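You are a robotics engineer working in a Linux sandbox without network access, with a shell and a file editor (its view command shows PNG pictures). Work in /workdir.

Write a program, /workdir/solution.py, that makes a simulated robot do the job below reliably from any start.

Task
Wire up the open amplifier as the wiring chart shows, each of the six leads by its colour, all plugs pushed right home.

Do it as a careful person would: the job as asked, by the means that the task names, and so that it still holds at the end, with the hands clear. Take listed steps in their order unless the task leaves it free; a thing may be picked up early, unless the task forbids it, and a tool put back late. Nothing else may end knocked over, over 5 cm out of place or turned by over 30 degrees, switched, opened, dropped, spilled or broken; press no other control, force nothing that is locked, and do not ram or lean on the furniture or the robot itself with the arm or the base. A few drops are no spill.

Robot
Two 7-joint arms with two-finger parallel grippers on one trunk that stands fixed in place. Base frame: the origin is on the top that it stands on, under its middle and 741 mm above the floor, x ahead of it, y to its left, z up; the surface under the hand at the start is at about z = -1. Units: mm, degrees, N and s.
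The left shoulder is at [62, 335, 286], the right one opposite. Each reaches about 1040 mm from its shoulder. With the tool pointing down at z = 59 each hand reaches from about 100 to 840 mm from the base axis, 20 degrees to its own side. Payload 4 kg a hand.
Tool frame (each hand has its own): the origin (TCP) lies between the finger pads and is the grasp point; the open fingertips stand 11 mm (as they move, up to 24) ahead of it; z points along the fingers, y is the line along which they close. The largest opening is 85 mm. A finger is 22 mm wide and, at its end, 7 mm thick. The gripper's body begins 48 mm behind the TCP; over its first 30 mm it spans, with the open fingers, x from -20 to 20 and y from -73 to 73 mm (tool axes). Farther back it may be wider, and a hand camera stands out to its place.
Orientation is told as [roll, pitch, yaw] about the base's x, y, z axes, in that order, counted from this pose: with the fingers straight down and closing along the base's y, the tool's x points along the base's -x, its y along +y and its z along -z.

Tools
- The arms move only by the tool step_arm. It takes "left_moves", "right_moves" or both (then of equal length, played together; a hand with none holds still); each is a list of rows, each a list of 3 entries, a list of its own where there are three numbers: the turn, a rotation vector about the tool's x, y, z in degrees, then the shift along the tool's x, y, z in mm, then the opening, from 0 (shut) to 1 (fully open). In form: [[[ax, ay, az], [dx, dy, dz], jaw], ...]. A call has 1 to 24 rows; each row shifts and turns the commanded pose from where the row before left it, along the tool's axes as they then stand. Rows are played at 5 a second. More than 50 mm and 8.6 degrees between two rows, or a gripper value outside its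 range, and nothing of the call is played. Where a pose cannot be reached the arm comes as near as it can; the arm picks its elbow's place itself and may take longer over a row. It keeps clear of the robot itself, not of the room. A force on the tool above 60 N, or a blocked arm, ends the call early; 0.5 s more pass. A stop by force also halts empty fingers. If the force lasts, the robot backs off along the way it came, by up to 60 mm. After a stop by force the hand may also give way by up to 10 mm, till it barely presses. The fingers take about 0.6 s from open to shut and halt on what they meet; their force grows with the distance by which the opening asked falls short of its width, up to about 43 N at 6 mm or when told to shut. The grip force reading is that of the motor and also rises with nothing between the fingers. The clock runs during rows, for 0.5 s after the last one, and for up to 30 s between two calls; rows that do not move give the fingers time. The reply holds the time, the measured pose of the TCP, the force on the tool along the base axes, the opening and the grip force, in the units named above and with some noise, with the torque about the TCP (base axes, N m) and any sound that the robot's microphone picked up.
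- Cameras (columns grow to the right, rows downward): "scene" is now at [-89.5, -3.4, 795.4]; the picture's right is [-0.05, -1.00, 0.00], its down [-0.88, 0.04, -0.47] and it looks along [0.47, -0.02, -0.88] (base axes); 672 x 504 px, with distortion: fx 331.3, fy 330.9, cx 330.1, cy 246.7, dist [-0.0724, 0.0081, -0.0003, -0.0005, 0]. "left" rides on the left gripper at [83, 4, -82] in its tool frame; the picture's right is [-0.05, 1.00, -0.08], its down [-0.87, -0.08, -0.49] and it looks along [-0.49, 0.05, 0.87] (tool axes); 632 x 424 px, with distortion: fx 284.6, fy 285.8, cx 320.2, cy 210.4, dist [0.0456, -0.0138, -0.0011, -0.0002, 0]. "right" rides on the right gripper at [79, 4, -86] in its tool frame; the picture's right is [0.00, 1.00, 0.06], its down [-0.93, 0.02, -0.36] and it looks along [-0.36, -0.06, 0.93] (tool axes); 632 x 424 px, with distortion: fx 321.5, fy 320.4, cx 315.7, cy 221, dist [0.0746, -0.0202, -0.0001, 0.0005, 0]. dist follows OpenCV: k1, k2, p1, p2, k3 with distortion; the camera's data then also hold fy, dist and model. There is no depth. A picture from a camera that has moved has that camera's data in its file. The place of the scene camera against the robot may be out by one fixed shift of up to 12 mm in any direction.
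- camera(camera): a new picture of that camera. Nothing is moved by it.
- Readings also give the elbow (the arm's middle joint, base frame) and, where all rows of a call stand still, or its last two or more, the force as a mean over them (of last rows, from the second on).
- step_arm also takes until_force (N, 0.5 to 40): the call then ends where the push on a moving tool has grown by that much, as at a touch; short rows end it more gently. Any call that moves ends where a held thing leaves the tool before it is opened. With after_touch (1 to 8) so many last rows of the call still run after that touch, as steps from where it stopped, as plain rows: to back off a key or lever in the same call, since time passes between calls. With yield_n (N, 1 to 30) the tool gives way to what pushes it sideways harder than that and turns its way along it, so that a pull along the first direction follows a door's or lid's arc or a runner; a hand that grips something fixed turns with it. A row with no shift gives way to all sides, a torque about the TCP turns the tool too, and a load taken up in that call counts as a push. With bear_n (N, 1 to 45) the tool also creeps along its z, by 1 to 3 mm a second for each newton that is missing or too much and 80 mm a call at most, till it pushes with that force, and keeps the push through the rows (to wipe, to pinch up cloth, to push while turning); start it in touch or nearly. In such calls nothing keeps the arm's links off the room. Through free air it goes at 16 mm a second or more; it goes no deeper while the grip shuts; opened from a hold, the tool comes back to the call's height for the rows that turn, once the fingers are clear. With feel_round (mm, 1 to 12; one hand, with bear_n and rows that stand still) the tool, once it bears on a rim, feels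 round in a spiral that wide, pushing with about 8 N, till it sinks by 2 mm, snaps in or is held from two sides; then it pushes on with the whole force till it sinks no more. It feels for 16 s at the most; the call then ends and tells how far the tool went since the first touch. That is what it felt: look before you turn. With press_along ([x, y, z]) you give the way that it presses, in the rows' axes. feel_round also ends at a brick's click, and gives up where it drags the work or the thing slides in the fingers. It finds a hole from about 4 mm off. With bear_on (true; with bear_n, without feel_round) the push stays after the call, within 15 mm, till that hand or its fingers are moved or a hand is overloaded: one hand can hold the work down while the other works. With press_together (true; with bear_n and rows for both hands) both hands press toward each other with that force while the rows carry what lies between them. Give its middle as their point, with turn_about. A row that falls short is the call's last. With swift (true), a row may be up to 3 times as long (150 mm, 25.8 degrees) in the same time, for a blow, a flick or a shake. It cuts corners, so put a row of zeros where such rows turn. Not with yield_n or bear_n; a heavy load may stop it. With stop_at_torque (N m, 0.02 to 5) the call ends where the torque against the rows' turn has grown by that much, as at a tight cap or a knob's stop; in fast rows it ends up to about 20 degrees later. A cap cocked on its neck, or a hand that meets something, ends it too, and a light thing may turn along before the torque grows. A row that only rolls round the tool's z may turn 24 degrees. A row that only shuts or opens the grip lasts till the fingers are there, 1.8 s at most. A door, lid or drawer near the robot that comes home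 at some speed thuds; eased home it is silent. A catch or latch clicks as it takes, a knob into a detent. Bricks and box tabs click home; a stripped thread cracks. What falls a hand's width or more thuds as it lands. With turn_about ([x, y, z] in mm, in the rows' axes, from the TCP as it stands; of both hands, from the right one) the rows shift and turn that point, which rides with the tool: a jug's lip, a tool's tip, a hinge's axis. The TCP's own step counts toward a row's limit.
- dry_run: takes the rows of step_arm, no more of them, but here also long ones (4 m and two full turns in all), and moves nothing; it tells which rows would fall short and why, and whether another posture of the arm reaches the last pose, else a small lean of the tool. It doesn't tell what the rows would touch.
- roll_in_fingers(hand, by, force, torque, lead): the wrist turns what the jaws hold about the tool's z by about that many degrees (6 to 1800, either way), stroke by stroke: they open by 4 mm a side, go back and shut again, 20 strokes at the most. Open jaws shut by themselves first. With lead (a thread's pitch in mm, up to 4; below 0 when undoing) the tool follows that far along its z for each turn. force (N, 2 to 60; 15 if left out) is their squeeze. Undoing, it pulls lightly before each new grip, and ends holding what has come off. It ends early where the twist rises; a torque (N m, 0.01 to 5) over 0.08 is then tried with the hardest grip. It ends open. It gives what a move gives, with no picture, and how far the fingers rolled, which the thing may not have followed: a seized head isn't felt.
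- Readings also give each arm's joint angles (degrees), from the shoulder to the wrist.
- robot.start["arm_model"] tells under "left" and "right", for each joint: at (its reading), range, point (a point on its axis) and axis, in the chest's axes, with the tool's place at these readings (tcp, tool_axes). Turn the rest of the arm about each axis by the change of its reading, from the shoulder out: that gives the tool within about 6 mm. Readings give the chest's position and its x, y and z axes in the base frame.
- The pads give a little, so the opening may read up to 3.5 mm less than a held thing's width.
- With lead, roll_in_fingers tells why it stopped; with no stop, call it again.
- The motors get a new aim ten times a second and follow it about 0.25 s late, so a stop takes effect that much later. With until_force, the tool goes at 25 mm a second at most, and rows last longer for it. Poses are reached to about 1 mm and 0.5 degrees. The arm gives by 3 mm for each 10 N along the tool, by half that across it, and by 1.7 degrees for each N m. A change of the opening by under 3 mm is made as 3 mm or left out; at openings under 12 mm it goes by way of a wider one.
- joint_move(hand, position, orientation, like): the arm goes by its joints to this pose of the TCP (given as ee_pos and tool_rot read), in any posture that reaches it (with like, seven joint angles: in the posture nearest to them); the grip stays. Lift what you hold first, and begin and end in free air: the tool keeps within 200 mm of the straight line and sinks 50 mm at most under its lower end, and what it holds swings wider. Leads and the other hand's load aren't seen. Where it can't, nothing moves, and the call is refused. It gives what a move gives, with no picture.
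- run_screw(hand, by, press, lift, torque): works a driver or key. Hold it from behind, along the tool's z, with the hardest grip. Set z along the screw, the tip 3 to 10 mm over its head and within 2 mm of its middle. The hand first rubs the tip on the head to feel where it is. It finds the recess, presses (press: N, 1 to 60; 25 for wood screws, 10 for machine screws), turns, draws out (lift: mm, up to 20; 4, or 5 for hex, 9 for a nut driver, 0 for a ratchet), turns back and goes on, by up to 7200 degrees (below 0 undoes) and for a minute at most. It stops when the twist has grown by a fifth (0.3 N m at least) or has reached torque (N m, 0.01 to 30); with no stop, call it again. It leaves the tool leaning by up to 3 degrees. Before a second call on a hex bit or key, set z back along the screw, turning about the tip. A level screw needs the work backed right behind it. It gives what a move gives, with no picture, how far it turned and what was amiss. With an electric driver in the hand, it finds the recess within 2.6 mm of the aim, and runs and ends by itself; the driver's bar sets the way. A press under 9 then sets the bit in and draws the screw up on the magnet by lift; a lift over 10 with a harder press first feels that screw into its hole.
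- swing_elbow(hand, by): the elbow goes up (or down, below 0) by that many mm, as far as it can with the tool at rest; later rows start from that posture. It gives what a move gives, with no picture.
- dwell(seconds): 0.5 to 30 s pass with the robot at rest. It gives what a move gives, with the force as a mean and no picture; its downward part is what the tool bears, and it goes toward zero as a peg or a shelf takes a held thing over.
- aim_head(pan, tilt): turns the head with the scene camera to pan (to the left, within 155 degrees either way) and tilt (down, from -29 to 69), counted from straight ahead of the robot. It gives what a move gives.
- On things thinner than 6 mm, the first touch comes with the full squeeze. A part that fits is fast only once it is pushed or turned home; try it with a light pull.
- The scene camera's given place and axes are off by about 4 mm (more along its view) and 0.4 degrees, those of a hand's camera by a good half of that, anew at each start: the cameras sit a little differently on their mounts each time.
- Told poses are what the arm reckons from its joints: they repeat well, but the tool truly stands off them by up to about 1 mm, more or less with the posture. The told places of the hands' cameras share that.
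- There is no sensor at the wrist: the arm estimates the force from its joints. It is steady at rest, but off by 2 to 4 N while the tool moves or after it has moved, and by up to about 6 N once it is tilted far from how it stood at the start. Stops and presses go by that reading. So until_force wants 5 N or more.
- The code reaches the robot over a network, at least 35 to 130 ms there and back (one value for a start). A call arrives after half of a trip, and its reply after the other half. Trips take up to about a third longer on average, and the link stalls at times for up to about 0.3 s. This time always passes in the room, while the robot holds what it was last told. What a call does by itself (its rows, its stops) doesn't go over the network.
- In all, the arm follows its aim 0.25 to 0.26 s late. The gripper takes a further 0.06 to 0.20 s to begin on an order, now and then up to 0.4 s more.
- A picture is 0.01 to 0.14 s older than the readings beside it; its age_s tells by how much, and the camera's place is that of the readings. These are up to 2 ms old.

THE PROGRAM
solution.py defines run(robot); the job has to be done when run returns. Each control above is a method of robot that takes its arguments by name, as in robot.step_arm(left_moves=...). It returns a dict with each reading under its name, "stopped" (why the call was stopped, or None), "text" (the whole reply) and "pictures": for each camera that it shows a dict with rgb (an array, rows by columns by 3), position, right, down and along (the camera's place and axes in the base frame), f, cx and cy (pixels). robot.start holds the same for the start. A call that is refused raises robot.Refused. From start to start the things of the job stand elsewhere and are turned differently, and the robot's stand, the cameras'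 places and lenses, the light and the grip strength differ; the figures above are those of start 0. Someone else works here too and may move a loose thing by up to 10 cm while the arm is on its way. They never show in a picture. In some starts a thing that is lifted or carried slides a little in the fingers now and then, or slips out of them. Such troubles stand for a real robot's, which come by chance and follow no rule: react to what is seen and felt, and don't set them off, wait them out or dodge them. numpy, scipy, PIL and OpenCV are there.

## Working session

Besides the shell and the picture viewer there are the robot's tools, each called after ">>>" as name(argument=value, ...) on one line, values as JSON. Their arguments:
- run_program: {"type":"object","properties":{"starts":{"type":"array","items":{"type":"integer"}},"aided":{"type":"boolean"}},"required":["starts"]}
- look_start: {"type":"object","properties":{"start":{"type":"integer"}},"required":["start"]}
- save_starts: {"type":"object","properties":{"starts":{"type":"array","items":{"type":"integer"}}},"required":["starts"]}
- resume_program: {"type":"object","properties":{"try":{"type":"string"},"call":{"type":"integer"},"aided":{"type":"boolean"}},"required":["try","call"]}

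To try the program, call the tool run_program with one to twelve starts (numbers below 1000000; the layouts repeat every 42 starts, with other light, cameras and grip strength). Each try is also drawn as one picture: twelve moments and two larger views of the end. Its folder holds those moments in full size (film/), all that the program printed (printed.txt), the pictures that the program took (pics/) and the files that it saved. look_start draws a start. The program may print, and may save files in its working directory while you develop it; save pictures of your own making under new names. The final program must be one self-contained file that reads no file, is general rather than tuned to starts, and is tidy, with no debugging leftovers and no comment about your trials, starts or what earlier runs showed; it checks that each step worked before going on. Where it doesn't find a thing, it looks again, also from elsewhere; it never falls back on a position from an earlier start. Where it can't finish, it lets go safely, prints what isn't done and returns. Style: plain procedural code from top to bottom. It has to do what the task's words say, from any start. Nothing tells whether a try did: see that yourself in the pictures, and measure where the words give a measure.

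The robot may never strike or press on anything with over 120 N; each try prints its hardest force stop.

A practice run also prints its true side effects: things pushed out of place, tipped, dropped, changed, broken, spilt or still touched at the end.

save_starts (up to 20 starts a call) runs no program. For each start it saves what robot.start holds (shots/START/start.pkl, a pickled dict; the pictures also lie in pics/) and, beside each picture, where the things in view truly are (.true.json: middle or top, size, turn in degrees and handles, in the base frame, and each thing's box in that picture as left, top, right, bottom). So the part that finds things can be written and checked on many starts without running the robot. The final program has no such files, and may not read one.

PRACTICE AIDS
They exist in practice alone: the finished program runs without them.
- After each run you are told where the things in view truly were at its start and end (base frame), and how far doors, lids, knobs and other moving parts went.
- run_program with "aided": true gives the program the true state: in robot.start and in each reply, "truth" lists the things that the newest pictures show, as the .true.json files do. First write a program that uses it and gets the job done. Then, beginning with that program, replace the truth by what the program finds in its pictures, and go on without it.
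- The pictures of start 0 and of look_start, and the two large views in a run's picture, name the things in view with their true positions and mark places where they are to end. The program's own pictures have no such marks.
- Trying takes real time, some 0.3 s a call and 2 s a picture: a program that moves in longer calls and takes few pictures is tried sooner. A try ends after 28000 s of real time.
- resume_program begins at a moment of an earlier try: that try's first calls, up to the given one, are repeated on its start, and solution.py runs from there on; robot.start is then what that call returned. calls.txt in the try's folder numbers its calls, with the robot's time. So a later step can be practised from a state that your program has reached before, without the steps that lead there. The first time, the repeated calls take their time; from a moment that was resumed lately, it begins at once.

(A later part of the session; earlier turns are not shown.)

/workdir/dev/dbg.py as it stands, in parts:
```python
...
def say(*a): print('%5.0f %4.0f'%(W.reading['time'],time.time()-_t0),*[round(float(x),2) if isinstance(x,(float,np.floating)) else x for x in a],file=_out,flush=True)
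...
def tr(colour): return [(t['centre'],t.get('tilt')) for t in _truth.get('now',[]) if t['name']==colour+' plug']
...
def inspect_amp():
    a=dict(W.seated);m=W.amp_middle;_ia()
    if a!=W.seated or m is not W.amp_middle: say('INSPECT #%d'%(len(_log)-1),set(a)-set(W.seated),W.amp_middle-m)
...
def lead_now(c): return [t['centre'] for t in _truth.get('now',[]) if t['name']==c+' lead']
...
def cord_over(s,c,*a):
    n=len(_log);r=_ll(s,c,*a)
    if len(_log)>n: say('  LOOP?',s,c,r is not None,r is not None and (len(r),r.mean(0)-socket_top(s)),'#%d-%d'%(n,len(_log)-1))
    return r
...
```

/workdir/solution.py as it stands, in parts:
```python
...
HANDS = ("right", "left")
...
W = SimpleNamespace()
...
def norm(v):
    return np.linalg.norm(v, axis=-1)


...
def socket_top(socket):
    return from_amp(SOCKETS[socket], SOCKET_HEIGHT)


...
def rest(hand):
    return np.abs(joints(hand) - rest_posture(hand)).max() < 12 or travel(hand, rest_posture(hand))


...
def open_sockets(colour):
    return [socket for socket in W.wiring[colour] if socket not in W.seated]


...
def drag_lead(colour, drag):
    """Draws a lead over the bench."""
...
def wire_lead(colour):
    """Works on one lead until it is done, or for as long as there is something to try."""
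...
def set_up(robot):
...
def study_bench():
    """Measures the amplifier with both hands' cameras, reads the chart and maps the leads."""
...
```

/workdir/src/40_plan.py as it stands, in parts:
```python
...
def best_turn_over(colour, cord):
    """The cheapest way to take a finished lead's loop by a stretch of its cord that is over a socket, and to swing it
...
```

```bash
cd /workdir && tail -n 65 src/50_job.py && cat dev/dbg.py && cat dev/mk.sh
```

```text
    W.white = dict.fromkeys(HANDS, np.array([1.05, 1.03, 0.92]))
    W.camera_mount = {hand: (robot.start["pictures"][hand]["position"] - measured_pose(hand)[0]) @ measured_pose(hand)[1]
                      for hand in HANDS}
    W.scale, W.bench, W.wiring, W.seated = 1.0, -3.0, None, {}
    W.plugs, W.last_seen, W.tried_grips, W.tried_sides, W.tried_landings, W.doubted = [], {}, [], [], [], []
    W.vain_steps = {colour: [] for colour in TINTS}
    W.heights, W.loops = [np.full(MAP_XY.shape[:2], 200.0)] * 3, np.zeros(MAP_XY.shape[:2])
    W.clutter = np.zeros(MAP_XY.shape[:2], bool)
    W.ground = np.full(MAP_XY.shape[:2], UNSEEN, np.int8)


def study_bench():
    """Measures the amplifier with both hands' cameras, reads the chart and maps the leads."""
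    if not (spot_amp(as_view("scene", W.robot.start["pictures"]["scene"])) or search_amp()):
        return False
    W.chart = SimpleNamespace(foot=W.amp_middle + [125, 0], yaw=0.0, scale=1.5, lean=np.radians(30))
    update_heights()
    sightings, views = [], []
    for hand in HANDS:
        way = 1 if hand == "left" else -1
        colours = []
        for across, distance, yaw in ((0, 300, 0), (-60 * way, 240, way * np.pi / 2), (60 * way, 240, -way * np.pi / 2)):
            view = go_and_look(hand, from_amp((-20, across), SOCKET_HEIGHT + 5), distance, (0, -across / 120, -1), yaw)
            for search in (20, 5):
                holes = find_holes(view, search) if view else []
                if len(holes) > 3:
                    fit_amp(sightings + [(view, holes)], True)
            if len(holes) > 3:
                sightings.append((view, holes))
                W.top_view = view
                colours += [hole[2] / hole[2].mean() for hole in holes]
                W.white[hand] = np.median(colours, 0)
        update_heights()
        for sideways in (0, 0.4, -0.4):
            if W.wiring is None:
                view = go_and_look(hand, at_height(W.amp_middle + [110, 0], W.bench + 150), 290, (1, sideways, -0.8), 0)
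                score, chart = spot_chart(view) if view else (0, None)
                if score > 0.6:
                    W.chart, W.wiring = chart, read_chart(view, chart)
                    update_heights()
        views += [go_and_look(hand, from_amp(place, 30), 320) for place, who in LOOKOUTS if who == hand]
    for view in filter(None, views):
        survey(view)
    update_heights()
    return len(sightings) > 1 and W.wiring is not None


def run(robot):
    set_up(robot)
    if not study_bench():
        print("Not done: the amplifier or its wiring chart could not be made out; no lead is plugged in.")
        return
    W.to_wire, W.turned_over = 3 * wiring_order(), []
    while W.to_wire:
        colour = W.to_wire.pop(0)
        try:
            wire_lead(colour)
        except robot.Refused as refusal:
            print(f"A move was refused while wiring the {colour} lead: {refusal}")
            let_go(working_hand())
    for hand in HANDS:
        rest(hand)
    for colour in W.wiring:
        for socket in open_sockets(colour):
            print(f"Not done: the {colour} lead is not plugged into {SOCKET_NAMES[socket]}.")


# ---- debug wrappers
import pickle,time,traceback,json
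_jo=open('joints.txt','w')
_out=open('log.txt','w');_t0=time.time();_log=[];_truth={}
np.set_printoptions(precision=1,suppress=True,linewidth=220)
def say(*a): print('%5.0f %4.0f'%(W.reading['time'],time.time()-_t0),*[round(float(x),2) if isinstance(x,(float,np.floating)) else x for x in a],file=_out,flush=True)
def wrap(name,after):
    f=globals()[name]
    def g(*a,**k):
        r=f(*a,**k);after(r,*a,**k);return r
    globals()[name]=g
class Counted:
    def __init__(s,r): s.r=r;s.n=0
    def __getattr__(s,k):
        f=getattr(s.r,k)
        if k in('start','Refused'): return f
        def g(**kw):
            s.n+=1
            try: r=f(**kw)
            except s.r.Refused as e: say('  REFUSED',k,e);raise
            if k=='dry_run' and 'fall short' in r['text']: say('  dry',r['text'][:170])
            elif k!='dry_run' and k!='camera' and (r['stopped'] and 'until_force' not in kw or 'out of reach' in r['text']): say('  STOP',k,r['stopped'] or 'out of reach')
            if k=='step_arm' and kw.get('until_force')==SNAG_FORCE and r['stopped']: say('   felt',[r[h+'_contact_force'] for h in HANDS if h+'_moves' in kw])
            for so in list(getattr(W,'seated',[]))[:1]:
                a=[np.array(t['centre']) for t in r.get('truth') or [] if t['name']==W.seated[so]+' plug' and t.get('tilt',90)<15]
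                if a and min(norm(x-_truth.get('amp',x)) for x in a)<40 or len(a)==2 or _truth.get('so')!=so and a:
                    if _truth.get('so')!=so: _truth.update(so=so,amp=min(a,key=lambda x:norm(x-socket_top(so))))
                    a=min(a,key=lambda x:norm(x-_truth['amp']))
                    if norm(a-_truth['amp'])>3.2: say('  AMP MOVED',a-_truth['amp'],k,[f.name for f in traceback.extract_stack()[-9:-2] if f.name not in('g','<genexpr>')],'call',s.n);_truth['amp']=a
            if 'left_joint angles' in r and k not in('camera','dry_run'): print(json.dumps([s.n,k,r['time'],[r[h+'_joint angles'] for h in HANDS],[r[h+'_contact_force'] for h in HANDS],[r[h+'_finger_gap'] for h in HANDS],r['stopped'],[f.name for f in traceback.extract_stack()[-9:-2] if f.name not in('g','<genexpr>')],kw if k=='joint_move' or len(kw.get('left_moves') or kw.get('right_moves') or [])>3 else None]),file=_jo,flush=True)
            if r.get('heard'): say('  heard',r['heard'])
            return r
        return g
def take(camera):
    r=W.robot.camera(camera=camera);pic=r['pictures'][camera]
    _log.append((camera,pic,{k:v for k,v in W.reading.items() if k not in('pictures','truth')},r.get('truth')))
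    _truth['now']=r.get('truth') or [];_truth['n']=W.robot.n
    return as_view(camera,pic)
def tr(colour): return [(t['centre'],t.get('tilt')) for t in _truth.get('now',[]) if t['name']==colour+' plug']
def hd(a): return int(np.degrees(np.arctan2(a[1],a[0])))
def pl(p): return '%s h%d t%d s%.2f'%(middle_of(p).round(),hd(p.axis),-np.degrees(np.arcsin(p.axis[2])),p.score)
def now(c): return [(t['centre'],t.get('tilt')) for t in W.reading.get('truth',[]) if t['name']==c+' plug']
def near(p): return min(now(_truth['c']),key=lambda t:norm(t[0]-p),default=None)
wrap('study_bench',lambda r:say('study',r,W.amp_middle,np.degrees(W.amp_yaw),W.bench,'%.3f'%W.scale,[W.camera_fix[h][:3] for h in HANDS],{c:sum(p.colour==c for p in W.plugs) for c in TINTS}))
_ns=next_step
def next_step(c):
    _truth.update(c=c);r=_ns(c)
    say('find',c,r and r.kind,'#%d'%(len(_log)-1),[pl(p) for p in loose_plugs(c)],tr(c));return r
wrap('best_drag',lambda r,c,o:say('  DRAG',r and (r.hand,r.point,r.path[-1],round(r.gap),round(r.cost,1))))
wrap('drag_lead',lambda r,c,d:say('  dragged',now(c),'call',W.robot.n))
wrap('gap_under_plug',lambda r,v,c,t:(say('    GAP #%d'%(len(_log)-1),r,near(t),near(t) and near(t)[0][2]-t[2]),_gaps.append((len(_log)-1,t,_truth['c']))))
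_gaps=[]
wrap('feel_along',lambda r,h,ps:r<len(ps) and say('  SNAG',[f.name for f in traceback.extract_stack()[-4:-2]],r,len(ps),force_on(h),measured_pose(h)[0],W.reading['stopped'],'call',W.robot.n))
wrap('best_pick',lambda r,c,o:say('  pick',r and (r.hand,pl(r.plug),'lean %d skew %.1f cost %.1f onward %.1f sock %d'%(r.lean,r.skew,r.cost,r.onward[0].cost,r.onward[0].socket))))
wrap('wiring_order',lambda r:say('order',r))
wrap('close_on',lambda r,h,p,R:holds(h) or say('    closed',W.gap[h],W.reading[h+'_finger_gap'],measured_pose(h)[0]-p))
wrap('best_pull',lambda r,c,s:say('  PULL',r and (r.hand,r.socket,r.lean,r.cost)))
wrap('best_move',lambda r,c,o,s:say('  move',r and (r.hand,pl(r.plug),'back %d lean %d flip %d cost %.1f'%(r.back,r.lean,r.flip,r.cost),r.onward[0][0])))
wrap('refine_plug',lambda r,v,p,s=5:s==6 and say('    refine #%d'%(len(_log)-1),r and ((r.face-p.face)[:2],hd(r.axis)-hd(p.axis))))
def _tu(r,pick):
    h=pick.hand;p,R=measured_pose(h);_truth['tip']=tip_height(p,R);_truth['lean']=pick.lean
    say('  take_up',r if r is not None else 'FAILED','skew',pick.skew,'back',pick.back,'gap',W.reading[h+'_finger_gap'],W.reading[h+'_grasp_force'],'tip z',tip_height(p,R),near(p),'call',W.robot.n)
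wrap('take_up',_tu)
wrap('travel',lambda r,h,q,*a:r or say('  travel failed',h,joints(h),q))
wrap('go_to',lambda r,h,p,R:r or say('  go_to failed',h,p))
wrap('stand_aside',lambda r,h,*a:say('  STAND ASIDE',measured_pose(h)[0]))
wrap('take_standing',lambda r,h,*a:say('  take_standing',r,W.reading[h+'_finger_gap']))
wrap('pull_out',lambda r,h,*s:say('  pull_out',r,W.reading[h+'_finger_gap']))
wrap('go_and_look',lambda r,h,t,*a:r or say('  no view',h,t))
wrap('plan_delivery',lambda o,h,f,os:say('  route',o and 'sock %d side %d way %s %s %.1f rank %d/%d'%(o.socket,hd(o.side),o.landing is not None and (hd(o.landing),int(norm(o.landing)),float(o.swerve)),o.q.round(),o.cost,[x is o for x in os].index(True),len(os))))
wrap('sight_socket',lambda r,ss,s:say('    sight #%d'%(len(_log)-1),r-socket_top(s),[x[0] for x in ss[-1][1]]) or _truth.update(top=r))
_ia=inspect_amp
def inspect_amp():
    a=dict(W.seated);m=W.amp_middle;_ia()
    if a!=W.seated or m is not W.amp_middle: say('INSPECT #%d'%(len(_log)-1),set(a)-set(W.seated),W.amp_middle-m)
_ph=push_home
def rel(e,R): return np.array([e@unit(-R[:,2]*[1,1,0]),e@R[:,1],e[2]])
def push_home(hand,c,face,o):
    socket,R=o.socket,o.R
    _truth['face']=face;_truth['first']=None;_truth['k']=0;_truth['sh']=0;r=_ph(hand,c,face,o);_truth.pop('face');t=near(socket_top(socket));f=_truth['first']
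    say('  PUSH',socket,r,hand,'probes',_truth['k'],'shoulder',_truth['sh'],'lean',o.lean,'tip',_truth.get('tip'),'err',f and t and (rel(np.array(f[0])-t[0],R),f[1],t[1]),'call',W.robot.n);return r
def where(h):
    p,R=measured_pose(h);return rel(p+R@_truth['face']-_truth['top'],R),W.reading[h+'_contact_force'][2],near(p)
def _cd(r,h,p,R,rises):
    if 'face' in _truth and rises[-1]<0:
        _truth['k']+=1;say('    probe',*where(h))
        if _truth['first'] is None: _truth['first']=near(p)
wrap('come_down',_cd)
def _sh(r,h,by,*a,**k): _truth['peak']=max(_truth.get('peak',0),W.reading[h+'_contact_force'][2])
wrap('shift',_sh)
wrap('touch_down',lambda r,h,m:(say('    touch',m,*where(h)),_truth.update(peak=0,sh=_truth['sh']+(m==14))))
_wi=press;_truth['tr']=[]
def press(h,most,*a):
    r=_wi(h,most,*a);say('    bear',most,r,*where(h),'|',' '.join(_truth['tr']));_truth['tr']=[];return r
def _bo(r,h,spot,f):
    w=where(h);_truth['tr'].append('%.1f,%.1f,%d,%s%s'%(w[0][0],w[0][2],r,w[2] and w[2][1],'!'*('snap' in W.sounds)))
wrap('bear_on',_bo)
def _ps(r,h,t,o,s,m): say('    finish',s,r,'|',' '.join(_truth['tr']));_truth['tr']=[];_truth['sh']=int(not s)
wrap('press_shoulder',_ps)
_run=run
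def run(robot):
    try: _run(Counted(robot));say('END',W.seated)
    except Exception: traceback.print_exc(file=_out);_out.flush();raise
    finally: W.gaps=_gaps;pickle.dump((_log,{k:v for k,v in vars(W).items() if k not in('robot','heights','loops','reading','clutter','plugs')}),open('log.pkl','wb'))
wrap('plug_is_gone',lambda r,s:say('  GONE?',s,r,'#%d'%(len(_log)-1)))
wrap('best_take_out',lambda r,c,s:say('  TAKEOUT',c,s,r and (r.hand,r.socket,r.lean,r.cost,r.onward[0][0])))
_ll=cord_over
def lead_now(c): return [t['centre'] for t in _truth.get('now',[]) if t['name']==c+' lead']
wrap('best_turn_over',lambda r,c,cord:say('  TURNOVER',c,lead_now(c),r and (r.hand,r.point,r.path[-1],r.cost)))
def cord_over(s,c,*a):
    n=len(_log);r=_ll(s,c,*a)
    if len(_log)>n: say('  LOOP?',s,c,r is not None,r is not None and (len(r),r.mean(0)-socket_top(s)),'#%d-%d'%(n,len(_log)-1))
    return r
wrap('plan_laying',lambda r,*a:r or say('  NO LAYING'))
_pl=plug_is_left
def plug_is_left(s):
    n=len(_log);r=_pl(s)
    if len(_log)>n: say('  LEFT?',s,r,'#%d-%d'%(n,len(_log)-1))
    return r
_psp=press_stray_plug
def press_stray_plug(c,s):
    _truth.update(face=np.array([8.,0,32]),c=c,sh=0,k=0,first=None);_psp(c,s);_truth.pop('face');say('  STRAY',s,s in W.seated)
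cd /workdir; cat src/*.py dev/dbg.py > solution.py; python -m py_compile solution.py && date
```

```bash
cd /workdir && cat src/30_see.py
```

```text
# ---------------------------------------------------------------- pictures

# The middle of what a hand's camera sees past the fingers, in the tool's axes.
SIGHT = unit([-0.21, 0.0, 1.0])


def as_view(camera, told):
    view = SimpleNamespace(camera=camera, rgb=np.asarray(told["rgb"], np.float32), place=np.array(told["position"]),
                           axes=np.array([told["right"], told["down"], told["along"]]),
                           focal=np.array([told["f"], told.get("fy", told["f"])]),
                           centre=np.array([told["cx"], told["cy"]]), dist=told.get("dist", np.zeros(5)))
    view.free = np.ones(view.rgb.shape[:2], np.uint8)
    if camera in HANDS:
        p, R = measured_pose(camera)
        half = W.reading[camera + "_finger_gap"] / 2
        tip = FINGERTIP - 12 * (2 * half / FULL_GAP) ** 2
        pad = box_points((-12, 12), (half - 0.5, half + 10), (tip - 38, tip + 1), 99)
        knuckle = box_points((-18, 18), (half + 2, half + 26), (tip - 56, tip - 40), 99)
        link = np.vstack([knuckle, box_points((-19, 19), (14, 58 + half / 2), (-62, -56), 99)])
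        for part in (pad, np.vstack([pad[pad[:, 2] < 0], knuckle]), link):
            for way in (1, -1):
                outline = project(view, p + (part * [1, way, 1]) @ R.T)
                cv2.fillConvexPoly(view.free, cv2.convexHull(np.rint(outline).astype(np.int32)), 0)
    return view


def take(camera):
    return as_view(camera, W.robot.camera(camera=camera)["pictures"][camera])


def project(view, points):
    """Pixels of base-frame points, with what is known of the error in the camera's mounting taken out."""
    fix = W.camera_fix[view.camera]
    seen = ((points - view.place) @ view.axes.T - fix[:3]) @ Rotation.from_rotvec(fix[3:]).as_matrix()
    x, y = np.moveaxis(np.clip(seen[..., :2] / np.maximum(seen[..., 2:], 1e-3), -1.6, 1.6), -1, 0)
    k1, k2, p1, p2, k3 = view.dist
    r2 = x * x + y * y
    radial = 1 + r2 * (k1 + r2 * (k2 + r2 * k3))
    return view.centre + view.focal * np.stack([x * radial + 2 * p1 * x * y + p2 * (r2 + 2 * x * x),
                                                y * radial + p1 * (r2 + 2 * y * y) + 2 * p2 * x * y], -1)


def sample(view, points):
    """The colours at a sheet of points, and which of the points are in the picture and not behind the fingers."""
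    pixels = project(view, points).astype(np.float32)
    return (cv2.remap(view.rgb, pixels, None, cv2.INTER_LINEAR, borderMode=cv2.BORDER_REPLICATE),
            cv2.remap(view.free, pixels, None, cv2.INTER_NEAREST) > 0)


def in_sight(eye, points):
    """Whether nothing that is known to stand on the bench lies between low points and an eye."""
    ray = eye - points
    clear = np.ones(ray.shape[:-1], bool)
    for rise in (0, 12, 24, 32, 52, 100, 170, 260):
        on_ray = points + ray * np.minimum(rise / ray[..., 2:], 1)
        clear &= W.heights[0][cells(on_ray)] < on_ray[..., 2] - W.bench + (-4 if rise else 1)
    return clear


def go_and_look(hand, target, distance, sight=-UP, yaw=None):
    """A picture of a point, taken as nearly as may be along the given line of sight and with the given yaw."""
    g = grid(np.radians(np.arange(0, 360, 20)), (-0.5, -0.25, 0, 0.25, 0.5), (-0.5, -0.25, 0, 0.25, 0.5), (1, 1.25))
    g = g.reshape(-1, 4)
    level = turn(UP, g[:, 0]) @ TOOL_DOWN
    along = unit(unit(sight) + at_height(g[:, 1:3], 0.0))
    spin = np.cross(level @ SIGHT, along)
    R = Rotation.from_rotvec(unit(spin) * np.arcsin(norm(spin))[:, None]).as_matrix() @ level
    eye = target - distance * g[:, 3:] * along
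    p = eye - R @ W.camera_mount[hand]
    q, cost = postures(hand, p, R)
    tips, body, loops = hand_clearance(hand, p, R, FULL_GAP)
    cost += np.where((np.minimum(tips, body) > 35) & (loops > 10) & in_sight(eye, target), 0, np.inf)
    cost += 4 * norm(g[:, 1:3]) + 4 * g[:, 3] + np.abs(q - joints(hand)).max(-1) / 90
    if yaw is not None:
        cost -= 3 * np.cos(g[:, 0] - yaw)
    for i in np.argsort(cost)[:8]:
        if np.isfinite(cost[i]) and go_to(hand, p[i], R[i]):
            if W.gap[hand] < FULL_GAP:
                set_gap(hand, FULL_GAP)
            return take(hand)
    return None


# ---------------------------------------------------------------- the amplifier and its chart

def features(rgb):
    """Two colour differences and the local contrast: what stays the same under any light."""
    log = np.log(rgb.astype(np.float32) + 12)
    light = 0.6 * log.mean(-1)
    return np.dstack([log[..., 0] - log[..., 1], log[..., 2] - log[..., 1], light - cv2.blur(light, (15, 15))])


def drawing(xy, as_chart):
    """How the amplifier, or its drawing on the chart, looks at nominal places."""
    rgb = np.full(xy.shape[:-1] + (3,), 240 if as_chart else 120, np.float32)
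    if as_chart:
        rgb[in_box(xy, CASE_PARTS[0][0])] = 205
    for box, colour in BOARDS:
        rgb[in_box(xy, box)] = 0.45 * np.array(colour) + 125 if as_chart else colour
    if not as_chart:
        rgb[np.abs(xy[..., None, :] - SOCKETS).max(-1).min(-1) < 9] = (190, 190, 175)
    return features(cv2.GaussianBlur(rgb, (0, 0), 1.5))


def spot_amp(view):
    """Finds the amplifier roughly by the pattern of its boards."""
    xy = grid(np.arange(-40, 760, 3), np.arange(-600, 900, 3))
    seen = features(sample(view, at_height(xy, W.bench + 32))[0])
    patch = grid(np.arange(-180, 181, 3), np.arange(-180, 181, 3))
    finds = []
    for yaw in np.radians(np.arange(-45, 46, 3)):
        local = patch @ turn(UP, yaw)[:2, :2]
        mask = in_box(local, CASE_PARTS[0][0], -7).astype(np.float32)
        match = np.nan_to_num(cv2.matchTemplate(seen, drawing(local, False), cv2.TM_CCOEFF_NORMED, mask=mask),
                              posinf=0, neginf=0)
        finds.append((match.max(), yaw, xy[np.unravel_index(match.argmax(), match.shape)] + 180))
    score, yaw, middle = max(finds, key=lambda find: find[0])
    if score > 0.55:
        W.amp_yaw, W.amp_middle = yaw, middle
    return score > 0.55


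def find_holes(view, search, sockets=None):
    """The empty sockets that the picture shows near where they are expected: numbers, pixels and colours."""
    step = 0.4
    span = step * np.arange(-round((search + 7.2) / step), round((search + 7.2) / step) + 1)
    radius = norm(grid(np.arange(-18, 19), np.arange(-18, 19))) * step
    holes = []
    for socket in set(range(len(SOCKETS))) - set(W.seated) if sockets is None else sockets:
        rgb, free = sample(view, from_amp(SOCKETS[socket] + grid(span, span), SOCKET_HEIGHT))
        pattern = np.clip(radius - (2.3 if socket in JACK_SOCKETS else 3.25), -0.6, 0.6).astype(np.float32)
        match = cv2.matchTemplate(rgb.min(-1), pattern, cv2.TM_CCOEFF_NORMED)
        i, j = np.unravel_index(match.argmax(), match.shape)
        if match[i, j] < 0.8 or min(i, j) == 0 or max(i, j) == len(match) - 1 or not free[i:i + 37, j:j + 37].all():
            continue
        fine = [(a - c) / (2 * (a + c - 2 * b)) for a, b, c in (match[i - 1:i + 2, j], match[i, j - 1:j + 2])]
        place = SOCKETS[socket] + span[[i + 18, j + 18]] + step * np.array(fine)
        holes.append((socket, project(view, from_amp(place, SOCKET_HEIGHT)),
                      np.median(rgb[i:i + 37, j:j + 37][radius > 5], 0)))
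    return holes


def hole_misses(view, holes, offset):
    return project(view, socket_top([hole[0] for hole in holes]) + offset) - [hole[1] for hole in holes]


def fit_amp(sightings, calibrate):
    """Fits the amplifier's place to the holes seen in pictures.

    With calibrate, also its size, the bench's height and the errors in the mounting of the hands' cameras.
    """
    before = np.r_[W.amp_middle, 150 * W.amp_yaw, W.bench]
    spread = np.array([2.0, 2.0, 3.5, 0.004, 0.004, 0.004])

    def misses(x):
        W.amp_middle, W.amp_yaw = x[:2], x[2] / 150
        if calibrate:
            W.bench, W.scale = x[3], 1 + 0.06 * x[4]
            W.camera_fix.update(zip(HANDS, x[5:17].reshape(2, 6) * spread))
        return np.vstack([hole_misses(*seen, 0.5 * offset) for seen, offset in zip(sightings, x[17:].reshape(-1, 3))])

    fit = least_squares(lambda x: np.r_[misses(x).ravel() / 0.15, (x[:4] - before) / 20, x[4:]],
                        np.r_[before, np.zeros(13 + 3 * len(sightings))], loss="soft_l1", f_scale=2.0)
    return np.median(norm(misses(fit.x)))


def chart_points(xy, chart):
    slope = np.sin(chart.lean) * heading(chart.yaw) + np.cos(chart.lean) * UP
    return at_height(chart.foot, W.bench) + chart.scale * ((xy[..., :1] - CHART_SHEET[0]) * slope
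                                                           + xy[..., 1:] * heading(chart.yaw + np.pi / 2))


def spot_chart(view):
    """Finds how the chart stands behind the amplifier."""
    xy = grid(np.arange(-99, 106, 3), np.arange(-168, 169, 3))

    def plain(image):
        return unit((image - image.mean((0, 1))).ravel())

    def chart_of(x):
        return SimpleNamespace(foot=x[:2], yaw=x[2] / 200, scale=x[3] / 150, lean=x[4] / 200)

    def misses(x, blur):
        rgb = sample(view, chart_points(xy, chart_of(x)))[0]
        return np.r_[plain(features(cv2.GaussianBlur(rgb, (0, 0), blur))) - wanted, (x[3:] - (183, 105)) / 400]

    wanted = plain(drawing(xy, True))
    guesses = grid(W.amp_middle[0] + np.arange(90, 290, 20), W.amp_middle[1] + np.arange(-120, 121, 24),
                   [0], [183], [105]).reshape(-1, 5)
    fits = []
    for x in sorted(guesses, key=lambda x: norm(misses(x, 4)))[:3]:
        for blur in (3, 1.5):
            x = least_squares(lambda y: misses(y - 1000, blur), x + 1000, diff_step=1e-3, max_nfev=25).x - 1000
        fits.append((1 - norm(misses(x, 1.5)) ** 2 / 2, chart_of(x)))
    return max(fits, key=lambda fit: fit[0])


def read_chart(view, chart):
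    """The two sockets of each colour, by the dots on the chart; None if any of them is in doubt."""
    rgb, free = sample(view, chart_points(SOCKETS[:, None] + grid((-2, 0, 2), (-2, 0, 2)).reshape(-1, 2), chart))
    unlike = norm(tint(view, np.median(rgb, 1))[:, None] - np.repeat(list(TINTS.values()), 2, 0))
    sockets, slots = linear_sum_assignment(unlike)
    if not free.all() or (unlike[sockets, slots] > unlike.min(1) + 0.03).any():
        return None
    return {colour: tuple(sockets[slots // 2 == k].tolist()) for k, colour in enumerate(TINTS)}


# ---------------------------------------------------------------- the leads

TINTS = {"white": (-0.01, -0.01), "yellow": (0.195, 0.24), "red": (0.44, 0.02), "green": (-0.2, 0.2),
         "blue": (-0.24, -0.23), "purple": (0.005, -0.195)}
BENCH_TINT = np.array([-0.045, 0.012])
# What a cell of the ground map holds; the leads' colours count up from 1.
UNSEEN, FOREIGN, BARE = -2, -1, 0


def ground_code(colour):
    return 1 + list(TINTS).index(colour)


def tint(view, rgb):
    """Colours without their brightness, against the cream of the sockets."""
    balanced = rgb / W.white[view.camera] + 1
    return balanced @ np.array([[1, 0], [-0.5, 0.866], [-0.5, -0.866]]) / balanced.sum(-1, keepdims=True)


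def likeness(view, rgb, free, colour, step):
    """For each point of a sheet, from 0 to 1, whether it has a lead's colour."""
    if colour == "white":
        light = (rgb / W.white[view.camera]).min(-1)
        filled = np.where(free, light, np.median(light[free]) if free.any() else 0)
        around = cv2.medianBlur(np.clip(filled, 1, 255).astype(np.uint8), 2 * int(30 / step) + 1)
        strength = (light / around - 1) / 0.7
        astray = norm(tint(view, rgb) - TINTS[colour]) / 0.055
    else:
        seen, wanted = tint(view, rgb) - BENCH_TINT, TINTS[colour] - BENCH_TINT
        strength = seen @ wanted / (wanted @ wanted)
        astray = norm(seen - strength[..., None] * wanted) / (0.035 + 0.12 * norm(seen))
    return (np.clip((strength - 0.25) / 0.4, 0, 1) * np.clip((1.4 - astray) / 0.4, 0, 1) * free).astype(np.float32)


def paler_than_bench(view, rgb, free, points):
    """From 0 to 1, whether points lack the green of the bench behind them, as a white plug does even in the shade."""
    ray = points - view.place
    free = free & (W.heights[1][cells(view.place + ray * (W.bench - view.place[2]) / ray[..., 2:])] == 0)
    tints, light = tint(view, cv2.GaussianBlur(rgb, (0, 0), 1)), rgb.mean(-1)
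    green = free & (norm(tints - BENCH_TINT) < np.minimum(norm(tints - TINTS["white"]), 0.04))
    if green.sum() < 500:
        return np.zeros(free.shape)
    bench = np.median(tints[green], 0)
    wanted = TINTS["white"] - bench
    pale = np.clip(((tints - bench) @ wanted / (wanted @ wanted) - 0.4) / 0.4, 0, 1)
    return pale * (free & (norm(tints - TINTS["white"]) < 0.05) & (light > 0.5 * np.median(light[green])))


def plug_points(face, axis, places):
    """Points given as (along the axis from the face, to the left) on plugs that lie flat."""
    return face[..., None, :] + W.scale * (places[:, :1] * axis[..., None, :]
                                           + places[:, 1:] * np.cross(UP, axis)[..., None, :])


def find_plugs(colour, share, corner):
    """The plugs in a top view with one point to the millimetre: a body with a sleeve and a cord at one end."""
    thick = cv2.filter2D(share, -1, disc(4) / disc(4).sum())
    near_cord = cv2.dilate(share, disc(3))
    parts = ((share, (-22, -17, -12, -7, -3), (-4.5, 0, 4.5), 1.0), (share, (-27, -29, -31), (-1.5, 1.5), 0.5),
             (near_cord, (-36, -40, -44), (0,), 0.3), (share, (-22, -17, -12, -7, -3), (-9, 9), -0.7),
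             (share, (3, 5), (-5.5, 5.5), -0.4), (share, (-29, -32), (-6.5, 6.5), -0.3), (share, (5, 16), (0,), -0.2))
    middles = 2 * np.argwhere(thick[::2, ::2] > 0.75)
    if not 0 < len(middles) < 4000:
        return []
    axis = heading(np.radians(np.arange(0, 360, 7.5)))
    face = at_height(middles, 0.0)[:, None] + PLUG_BODY / 2 * W.scale * axis
    means = []
    for image, along, across, _ in parts:
        points = plug_points(face, axis, grid(along, across).reshape(-1, 2))
        means.append(ndimage.map_coordinates(image, [points[..., 0], points[..., 1]], order=1).mean(-1))
    score = sum(mean * part[3] for mean, part in zip(means, parts)) * (means[0] > 0.7) * (means[1] > 0.4)
    plugs = []
    while score.max() > 1.15:
        i, j = np.unravel_index(score.argmax(), score.shape)
        plugs.append(SimpleNamespace(colour=colour, face=corner + face[i, j], axis=axis[j], score=score[i, j]))
        score[segment_distance(middles, face[i, j, :2], (face[i, j] - 30 * axis[j])[:2]) < 9] = 0
    return plugs


def opened(mask, radius):
    """What is left of a mask where a disc of so many cells' radius fits into it."""
    return cv2.morphologyEx(mask.astype(np.uint8), cv2.MORPH_OPEN, disc(radius)) > 0


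def survey(view):
    """Enters what a picture shows of the bench in the maps and in the list of loose plugs."""
    low, high = cells(view.place - 340), cells(view.place + 340)
    window = np.s_[low[0]:high[0], low[1]:high[1]]
    level = W.bench + PLUG_RADIUS * W.scale
    coarse = at_height(MAP_XY[window], level)
    seen = sample(view, coarse)[1] & (unit(view.place - coarse)[..., 2] > 0.64) & (off_case(coarse) < 330)
    seen &= in_sight(view.place, coarse) | W.clutter[window]
    if not seen.any():
        return
    fine = coarse[0, 0] + at_height(grid(*(np.arange(2 * size) for size in seen.shape)), 0.0)
    rgb, free = sample(view, fine)
    free &= np.kron(ndimage.binary_dilation(seen, iterations=2), np.ones((2, 2), bool))
    tints = tint(view, cv2.blur(rgb, (5, 5))[::2, ::2])
    bench = np.median(np.vstack([tints[seen & (norm(tints - BENCH_TINT) < 0.035)], BENCH_TINT]), 0)
    off_bench = cv2.medianBlur(norm(tints - bench).astype(np.float32), 5)
    unknown = ((W.heights[0][window] == 0) | W.clutter[window]) & free[::2, ::2]
    wide = opened(ndimage.binary_fill_holes(opened(off_bench > 0.03, 2) & unknown), 8)
    things, _ = ndimage.label(wide)
    mere_loop = np.bincount(things.ravel(), off_bench.ravel() < 0.02) > 0.25 * np.bincount(things.ravel())
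    wide = cv2.dilate((wide & ~mere_loop[things]).astype(np.uint8), disc(3)) > 0
    ground = np.where(off_bench < 0.03, BARE, FOREIGN)
    plugs = []
    for colour in TINTS:
        share = likeness(view, rgb, free, colour, 1.0)
        pieces, _ = ndimage.label(share > 0.3, np.ones((3, 3)))
        ground[((np.bincount(pieces.ravel()) > 40)[pieces] & (pieces > 0))[::2, ::2] & ~wide] = ground_code(colour)
        for plug in find_plugs(colour, share, coarse[0, 0]):
            distance = norm(coarse - plug.face + 12 * plug.axis)
            alone = not wide[distance < 8].any() and (off_bench[distance < 35] < 0.03).mean() > 0.3
            if (alone or plug.score > 1.68) and (colour != "white" or seen[distance < 7].all()):
                plug.view = view
                plugs.append(plug)
    W.ground[window][seen] = ground[seen]
    whole = np.zeros_like(W.clutter)
    whole[window] = ndimage.binary_erosion(seen, iterations=3)
    kept = [old for old in W.plugs if not whole[cells([old.face, old.face - 35 * old.axis])].all()
            and all(norm(old.face - new.face) > 9 for new in plugs)]
    W.plugs = kept + plugs
    gaudy = ndimage.binary_fill_holes(opened(wide & (off_bench > 0.13), 2))
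    for plug in W.plugs:
        gaudy &= norm(coarse - middle_of(plug)) > 32
    W.clutter[window][seen] = (gaudy & (off_case(coarse) > 60))[seen]


def middle_of(plug):
    return plug.face - PLUG_BODY / 2 * W.scale * plug.axis


def sight_plug(view, plug, search):
    """Fits a plug's outline to a picture.  Gives the eye, the ray to the plug's middle and the normal of the plane
    in which its axis is seen, or None if the picture shows no such plug there."""
    ray = unit(middle_of(plug) - view.place)
    left = unit(np.cross(plug.axis, ray))
    slant = abs(ray @ plug.axis) / norm(np.cross(ray, plug.axis))
    places = grid(np.arange(-40, 36, 0.5), np.arange(-32, 32, 0.5))
    points = middle_of(plug) + W.scale * places @ [plug.axis, left]
    rgb, free = sample(view, points)
    used = free & in_box(places, (-20, 16, -9, 9), search)
    if slant > 1.5 or used.sum() < 1500:
        return None
    share = likeness(view, rgb, free, plug.colour, 0.5)
    if plug.colour == "white":
        share = np.maximum(share, paler_than_bench(view, rgb, free, points))
    share, places = share[used], places[used]

    def outline(x, every=1):
        along, across = ((places[::every] - x[:2]) @ turn(UP, x[2] / 20)[:2, :2]).T
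        bulge = slant * np.sqrt(np.maximum(PLUG_RADIUS ** 2 - across ** 2, 0))
        body = np.maximum(np.abs(across) - PLUG_RADIUS, np.abs(along) - PLUG_BODY / 2 - bulge)
        tail = np.abs(across) - np.interp(-along - PLUG_BODY / 2, (0, PLUG_SLEEVE, 9, 12, 14), (4, 2.8, 1.5, 1.5, -2))
        return 1 / (1 + np.exp(np.minimum(body, np.maximum(tail, along)) / 0.45))

    guesses = grid(range(-6, 7, 3), np.linspace(-search, search, 7), np.linspace(-search, search, 5)).reshape(-1, 3)
    guess = min(guesses, key=lambda x: norm(outline(x, 3) - share[::3]) ** 2 + 0.3 * x @ x)
    x = least_squares(lambda x: outline(x) - share, guess + 0.1, loss="soft_l1", f_scale=0.3).x
    if outline(x).sum() < 1330 or outline(x) @ share < 0.6 * outline(x).sum():
        return None
    ray = unit(middle_of(plug) + W.scale * x[:2] @ [plug.axis, left] - view.place)
    return view.place, ray, unit(np.cross(heading(x[2] / 20)[:2] @ [plug.axis, left], ray))


def refine_plug(views, plug, search=5):
    """A plug as some pictures show it, or None.  Its tilt and height are kept where the pictures don't tell them."""
    sights = [sight for sight in (sight_plug(view, plug, search) for view in views) if sight]
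    if not sights:
        return None
    eyes, rays, normals = map(np.array, zip(*sights))
    before = np.r_[middle_of(plug), np.arctan2(plug.axis[1], plug.axis[0]), np.arcsin(plug.axis[2])]

    def axis_of(x):
        return np.cos(x[4]) * heading(x[3]) + np.sin(x[4]) * UP

    x = least_squares(lambda x: np.r_[np.cross(rays, x[:3] - eyes).ravel(), 50 * normals @ axis_of(x),
                                      (x - before) * (0, 0, 0.08, 0, 3)], before).x
    return SimpleNamespace(colour=plug.colour, face=x[:3] + PLUG_BODY / 2 * W.scale * axis_of(x), axis=axis_of(x),
                           score=plug.score, view=plug.view, parallax=norm(normals[:, None] - normals).max())


def resting_height(tilt):
    """How high the middle of a plug is while its front edge is on the bench."""
    return W.bench + W.scale * (PLUG_BODY / 2 * np.abs(np.sin(tilt)) + PLUG_RADIUS * np.cos(tilt))


def measure_plug(hand, plug, views):
    """Looks at a plug from its sides, since its cord may hold it aslant.  Adds new pictures to the given ones.
    One that lies against its mate can only be told from it from above."""
    if mate_within(plug, 22):
        return refine_plug(views[:1], plug)
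    left = unit(np.cross(UP, plug.axis))
    left *= np.sign(left @ (views[0].place - plug.face)) or 1
    found = None
    for sight in (None, 0.8 * left - UP, -0.8 * left - UP):
        if sight is not None:
            views += filter(None, [go_and_look(hand, middle_of(plug), 210, sight)])
        found = refine_plug(views, plug, 11)
        found = found and refine_plug(views, found)
        if found and found.parallax > 0.45:
            break
    if not found or found.parallax < 0.25:
        return found and refine_plug(views[:1], plug)
    middle, tilt = middle_of(found), np.arcsin(found.axis[2])
    if -0.05 < tilt < 0.1:
        found.axis, tilt = unit(found.axis * [1, 1, 0]), 0.0
    if middle[2] < resting_height(tilt) + 8 or not tilt:
        middle[2] = resting_height(tilt)
    found.face = middle + PLUG_BODY / 2 * W.scale * found.axis
    return found


def gap_under_plug(view, colour, top):
    """How far above a socket's top the plug that stands in it ends, as seen from low down.
    Below that its pin or a pinched cord shows, which lacks a coloured plug's tint and is darker than a white one."""
    toward = unit((view.place - top) * [1, 1, 0])
    heights = np.arange(6.4, -0.7, -0.2)
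    front = top + PLUG_RADIUS * W.scale * turn(UP, np.linspace(-0.25, 0.25, 7)) @ toward + heights[:, None, None] * UP
    rgb = sample(view, front)[0].mean(1) + 10
    if colour == "white":
        own = np.log(rgb.mean(1)) + 10 * np.maximum(norm(tint(view, rgb)) - 0.05, 0)
    else:
        own = 3 * np.minimum(tint(view, rgb) @ unit(TINTS[colour]), 0.15)
    falls = np.minimum(own[:-6], np.median(own[:6])) - own[6:]
    return heights[3 + falls.argmax()] if falls.max() > 0.12 else 0.0


def plug_shows(view, socket):
    """Whether a socket is seen covered by the colour of its plug, with no dark hole in its middle."""
    colour = next(colour for colour in W.wiring if socket in W.wiring[colour])
    places = grid(np.arange(-4.5, 4.6, 0.75), np.arange(-4.5, 4.6, 0.75))
    rgb, free = sample(view, from_amp(SOCKETS[socket] + places, SOCKET_HEIGHT))
    codes = 1 + norm(tint(view, rgb)[..., None, :] - 0.8 * np.array(list(TINTS.values()))).argmin(-1)
    light = rgb.mean(-1)
    return (free.all() and (codes[norm(places) < 4.7] == ground_code(colour)).mean() > 0.7
            and light[norm(places) < 2.5].min() > 0.62 * np.median(light))
```

```bash
cd /workdir && ls runs | tail -n 20; ls -la dev | head -80; cat dev/t51.py; cat dev/brief.py; cat dev/flow.sh
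```

```text
034_start53
034_start75
035_start165
035_start207
035_start218
035_start236
035_start237
035_start249
036_start236
036_start249
037_start236
037_start249
038_start300
038_start301
038_start302
038_start303
038_start304
038_start326
038_start327
038_start333
total 7532
drwxr-xr-x  2 agent agent    4096 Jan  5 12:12 .
drwxr-xr-x 20 agent agent    4096 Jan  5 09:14 ..
-rw-r--r--  1 agent agent    2698 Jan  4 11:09 base.py
-rw-r--r--  1 agent agent    1371 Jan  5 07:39 brief.py
-rw-r--r--  1 agent agent    1263 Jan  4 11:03 cam.py
-rw-r--r--  1 agent agent     720 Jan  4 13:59 crop.py
-rw-r--r--  1 agent agent    8900 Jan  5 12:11 dbg.py
-rw-r--r--  1 agent agent     777 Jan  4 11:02 e1.py
-rw-r--r--  1 agent agent    1691 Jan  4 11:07 e2.py
-rw-r--r--  1 agent agent     948 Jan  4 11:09 e3.py
-rw-r--r--  1 agent agent    1458 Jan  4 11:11 e4.py
-rw-r--r--  1 agent agent     844 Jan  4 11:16 e5.py
-rw-r--r--  1 agent agent     736 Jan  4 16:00 fails.py
-rw-r--r--  1 agent agent     714 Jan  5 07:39 fault.py
-rw-r--r--  1 agent agent    2290 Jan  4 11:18 feas.py
-rw-r--r--  1 agent agent     369 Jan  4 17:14 flow.sh
-rw-r--r--  1 agent agent    3206 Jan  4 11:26 g1.py
-rw-r--r--  1 agent agent     697 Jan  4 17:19 gaps.py
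-rw-r--r--  1 agent agent     808 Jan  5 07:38 gz.py
-rw-r--r--  1 agent agent    2325 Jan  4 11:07 kin.py
-rw-r--r--  1 agent agent    5023 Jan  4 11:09 lib.py
-rw-r--r--  1 agent agent  158334 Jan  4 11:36 m.png
-rw-r--r--  1 agent agent 2977066 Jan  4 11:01 m0.png
-rw-r--r--  1 agent agent 4183634 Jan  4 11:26 m1.png
-rw-r--r--  1 agent agent      93 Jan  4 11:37 mk.sh
-rw-r--r--  1 agent agent     659 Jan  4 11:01 mont.py
-rw-r--r--  1 agent agent     767 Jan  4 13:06 off.py
-rw-r--r--  1 agent agent     364 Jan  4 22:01 pf.py
-rw-r--r--  1 agent agent     419 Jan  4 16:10 pics.py
-rw-r--r--  1 agent agent     619 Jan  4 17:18 prof.py
-rw-r--r--  1 agent agent     584 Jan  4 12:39 res.py
-rw-r--r--  1 agent agent    1339 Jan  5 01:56 self.py
-rw-r--r--  1 agent agent     614 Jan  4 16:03 snaps.py
-rw-r--r--  1 agent agent     339 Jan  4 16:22 sub.py
-rw-r--r--  1 agent agent    1130 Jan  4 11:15 t1.py
-rw-r--r--  1 agent agent     844 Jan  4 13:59 t10.py
-rw-r--r--  1 agent agent    1132 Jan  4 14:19 t11.py
-rw-r--r--  1 agent agent    1103 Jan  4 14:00 t12.py
-rw-r--r--  1 agent agent     927 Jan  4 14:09 t13.py
-rw-r--r--  1 agent agent    1985 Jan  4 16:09 t14.py
-rw-r--r--  1 agent agent     675 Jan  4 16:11 t15.py
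-rw-r--r--  1 agent agent     636 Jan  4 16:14 t16.py
-rw-r--r--  1 agent agent     694 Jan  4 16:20 t17.py
-rw-r--r--  1 agent agent     407 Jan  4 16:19 t18.py
-rw-r--r--  1 agent agent     723 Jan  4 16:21 t19.py
-rw-r--r--  1 agent agent    2024 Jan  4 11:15 t2.py
-rw-r--r--  1 agent agent    1182 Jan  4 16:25 t20.py
-rw-r--r--  1 agent agent    1197 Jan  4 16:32 t21.py
-rw-r--r--  1 agent agent     889 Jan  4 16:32 t22.py
-rw-r--r--  1 agent agent     665 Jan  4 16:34 t23.py
-rw-r--r--  1 agent agent    1142 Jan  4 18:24 t24.py
-rw-r--r--  1 agent agent    1394 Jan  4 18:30 t25.py
-rw-r--r--  1 agent agent    1530 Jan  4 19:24 t26.py
-rw-r--r--  1 agent agent     455 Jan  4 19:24 t27.py
-rw-r--r--  1 agent agent     651 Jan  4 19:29 t28.py
-rw-r--r--  1 agent agent    1474 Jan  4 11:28 t3.py
-rw-r--r--  1 agent agent    1403 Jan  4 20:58 t30.py
-rw-r--r--  1 agent agent     759 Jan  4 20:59 t31.py
-rw-r--r--  1 agent agent    1305 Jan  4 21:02 t32.py
-rw-r--r--  1 agent agent     459 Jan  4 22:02 t33.py
-rw-r--r--  1 agent agent     699 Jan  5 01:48 t34.py
-rw-r--r--  1 agent agent     552 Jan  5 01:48 t35.py
-rw-r--r--  1 agent agent    1129 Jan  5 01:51 t36.py
-rw-r--r--  1 agent agent     834 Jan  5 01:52 t37.py
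-rw-r--r--  1 agent agent    1089 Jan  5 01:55 t38.py
-rw-r--r--  1 agent agent    1323 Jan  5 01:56 t39.py
-rw-r--r--  1 agent agent    1790 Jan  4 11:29 t3b.py
-rw-r--r--  1 agent agent    1619 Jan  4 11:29 t4.py
-rw-r--r--  1 agent agent     588 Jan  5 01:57 t40.py
-rw-r--r--  1 agent agent     984 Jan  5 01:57 t41.py
-rw-r--r--  1 agent agent     952 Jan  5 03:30 t42.py
-rw-r--r--  1 agent agent    1239 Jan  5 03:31 t43.py
-rw-r--r--  1 agent agent     775 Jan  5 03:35 t44.py
-rw-r--r--  1 agent agent     694 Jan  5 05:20 t45.py
-rw-r--r--  1 agent agent     931 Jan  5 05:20 t46.py
-rw-r--r--  1 agent agent     809 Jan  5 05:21 t47.py
-rw-r--r--  1 agent agent     768 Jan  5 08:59 t48.py
-rw-r--r--  1 agent agent    1428 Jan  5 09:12 t49.py
-rw-r--r--  1 agent agent    2011 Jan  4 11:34 t5.py
__name__='x'
exec(open('dev/t50.py').read())
V=start_state(sys.argv[1]);h=sys.argv[2];arm=W.arm[h]
def why(h,p,R):
    arm=W.arm[h];out=[]
    for sw in (0,.35,-.35,.7,-.7,1.05,-1.05):
        q=inverse(arm,p[None],R[None],sw);room=np.minimum(q-arm.low,arm.high-q)[0]
        out.append('j%d'%(room.argmin()+1) if room.min()<0 else 'cl' if arm_clearance(h,q,rest_posture(other(h)))[0]<8 else 'ok')
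    t,b,_=hand_clearance(h,p[None],R[None],opening())
    return ' '.join(out)+' t%d b%d'%(min(t[0],99),b[0])+' '+str(inverse(arm,p[None],R[None],0)[0].round().astype(int))
for s in map(int,sys.argv[3:]):
  for side in range(0,360,20):
    p,R=seated_pose(socket_top(s),heading(np.radians(side)),45)
    print(s,side,why(h,p,R),'| off',why(h,stand_off(p,R),R)[:20])
import sys,re
for d in sys.argv[1:]:
    o=[];c=None
    for l in open(d+'/log.txt'):
        t=l.split()[0] if l.strip() else ''
        if m:=re.search(r'find (\w+) (\w+)',l):
            if m[1]!=c: c=m[1];o.append('|'+c[0].upper()+t)
            if m[2]!='pick': o.append(m[2])
        elif 'take_up FAILED' in l: o.append('tx')
        elif m:=re.search(r'PUSH (\d+) (\w+) \w+ probes (\d+) shoulder (\d)',l): o.append(m[1]+('s' if m[4]=='1' else '')+('p'+m[3] if m[3]!='1' else '')+('' if m[2]=='True' else 'X'))
        elif 'route None' in l: o.append('noroute')
        elif 'SNAG' in l: o.append('SNAG:'+re.findall(r"'(\w+)'",l)[-1][:4])
        elif 'held thing left' in l: o.append('slip')
        elif 'LOOP?' in l: o.append('loop?'+l.split()[5][0])
        elif 'TAKEOUT' in l: o.append('TAKEOUT')
        elif 'AMP MOVED' in l and o[-1]!='AMP': o.append('AMP')
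        elif 'STRAY' in l: o.append('STRAY'+l.split()[3]+l.split()[4][0])
        elif 'thud' in l: o.append('thud')
        elif m:=re.search(r'INSPECT #\d+ (\{.*\}|set\(\)) \[ *([-\d.]+) +([-\d.]+)',l):
            if m[1]!='set()' or abs(float(m[2]))+abs(float(m[3]))>6: o.append('INSP%s%d,%d'%(m[1].replace('set()',''),float(m[2]),float(m[3])))
        elif 'travel failed' in l and o[-1]!='TF': o.append('TF')
        elif 'END' in l: o.append('END'+t)
    print(d.split('start')[1]+':',*o)
grep -v "refine\|sight\|touch\|probe\b\|bear\|heard snap\|take_standing True\|pull_out True\|heard pop$\|  pick \|  move None" runs/$1/log.txt | awk -v a=$2 -v b=$3 '$1>=a && $1<=b' | cut -c1-6,12- | sed -e 's/np.float64//g; s/\.0\b//g; s/  */ /g; s/array//g; s/ err .*call/ call/; s/ back [0-9.]* gap.* tip z/ tip/; s/\. / /g; s/\.\]/]/g;s/, /,/g' | cut -c1-${4:-150}
```

```bash
cd /workdir && cat > dev/test1.py <<'EOF'


# ---- test: skews and turn-overs
_bp=best_pick
_forced=[0.22,-0.44,0.44,-0.6,0.6,0.44,-0.44,0.44,0.44,0.44,0,0,0,0,0,0,0,0,0,0]
_cnt=[0]
def best_pick(c,o):
    global SKEWS
    s=_forced[_cnt[0]];SKEWS=(s,-s);return _bp(c,o)
_pi=plug_in
def plug_in(p):
    _pi(p);_cnt[0]+=1
def _run(robot):
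    set_up(robot);study_bench();W.turned_over=[]
    for lead,socks in (('red',(2,8,5,10)),('blue',(6,11,3))):
        wire_lead(lead)
        n=0
        for s in socks*2:
            if n>=3 or open_sockets(lead): break
            cord=cord_over(s,lead,22)
            if cord is not None:
                # keep the stretch nearest to the socket
                d=norm((cord-socket_top(s))[:,:2]);c0=cord[d.argmin()];cord=cord[norm((cord-c0)[:,:2])<11]
                drag=best_turn_over(lead,cord)
                if drag:
                    n+=1;drag_lead(lead,drag);inspect_amp();say('  AFTER',lead,lead_now(lead),tr(lead),'#%d'%(len(_log)-1))
    for h in HANDS: rest(h)
EOF
cat src/*.py dev/dbg.py dev/test1.py > solution.py && python -m py_compile solution.py
```

```text
(no output)
```

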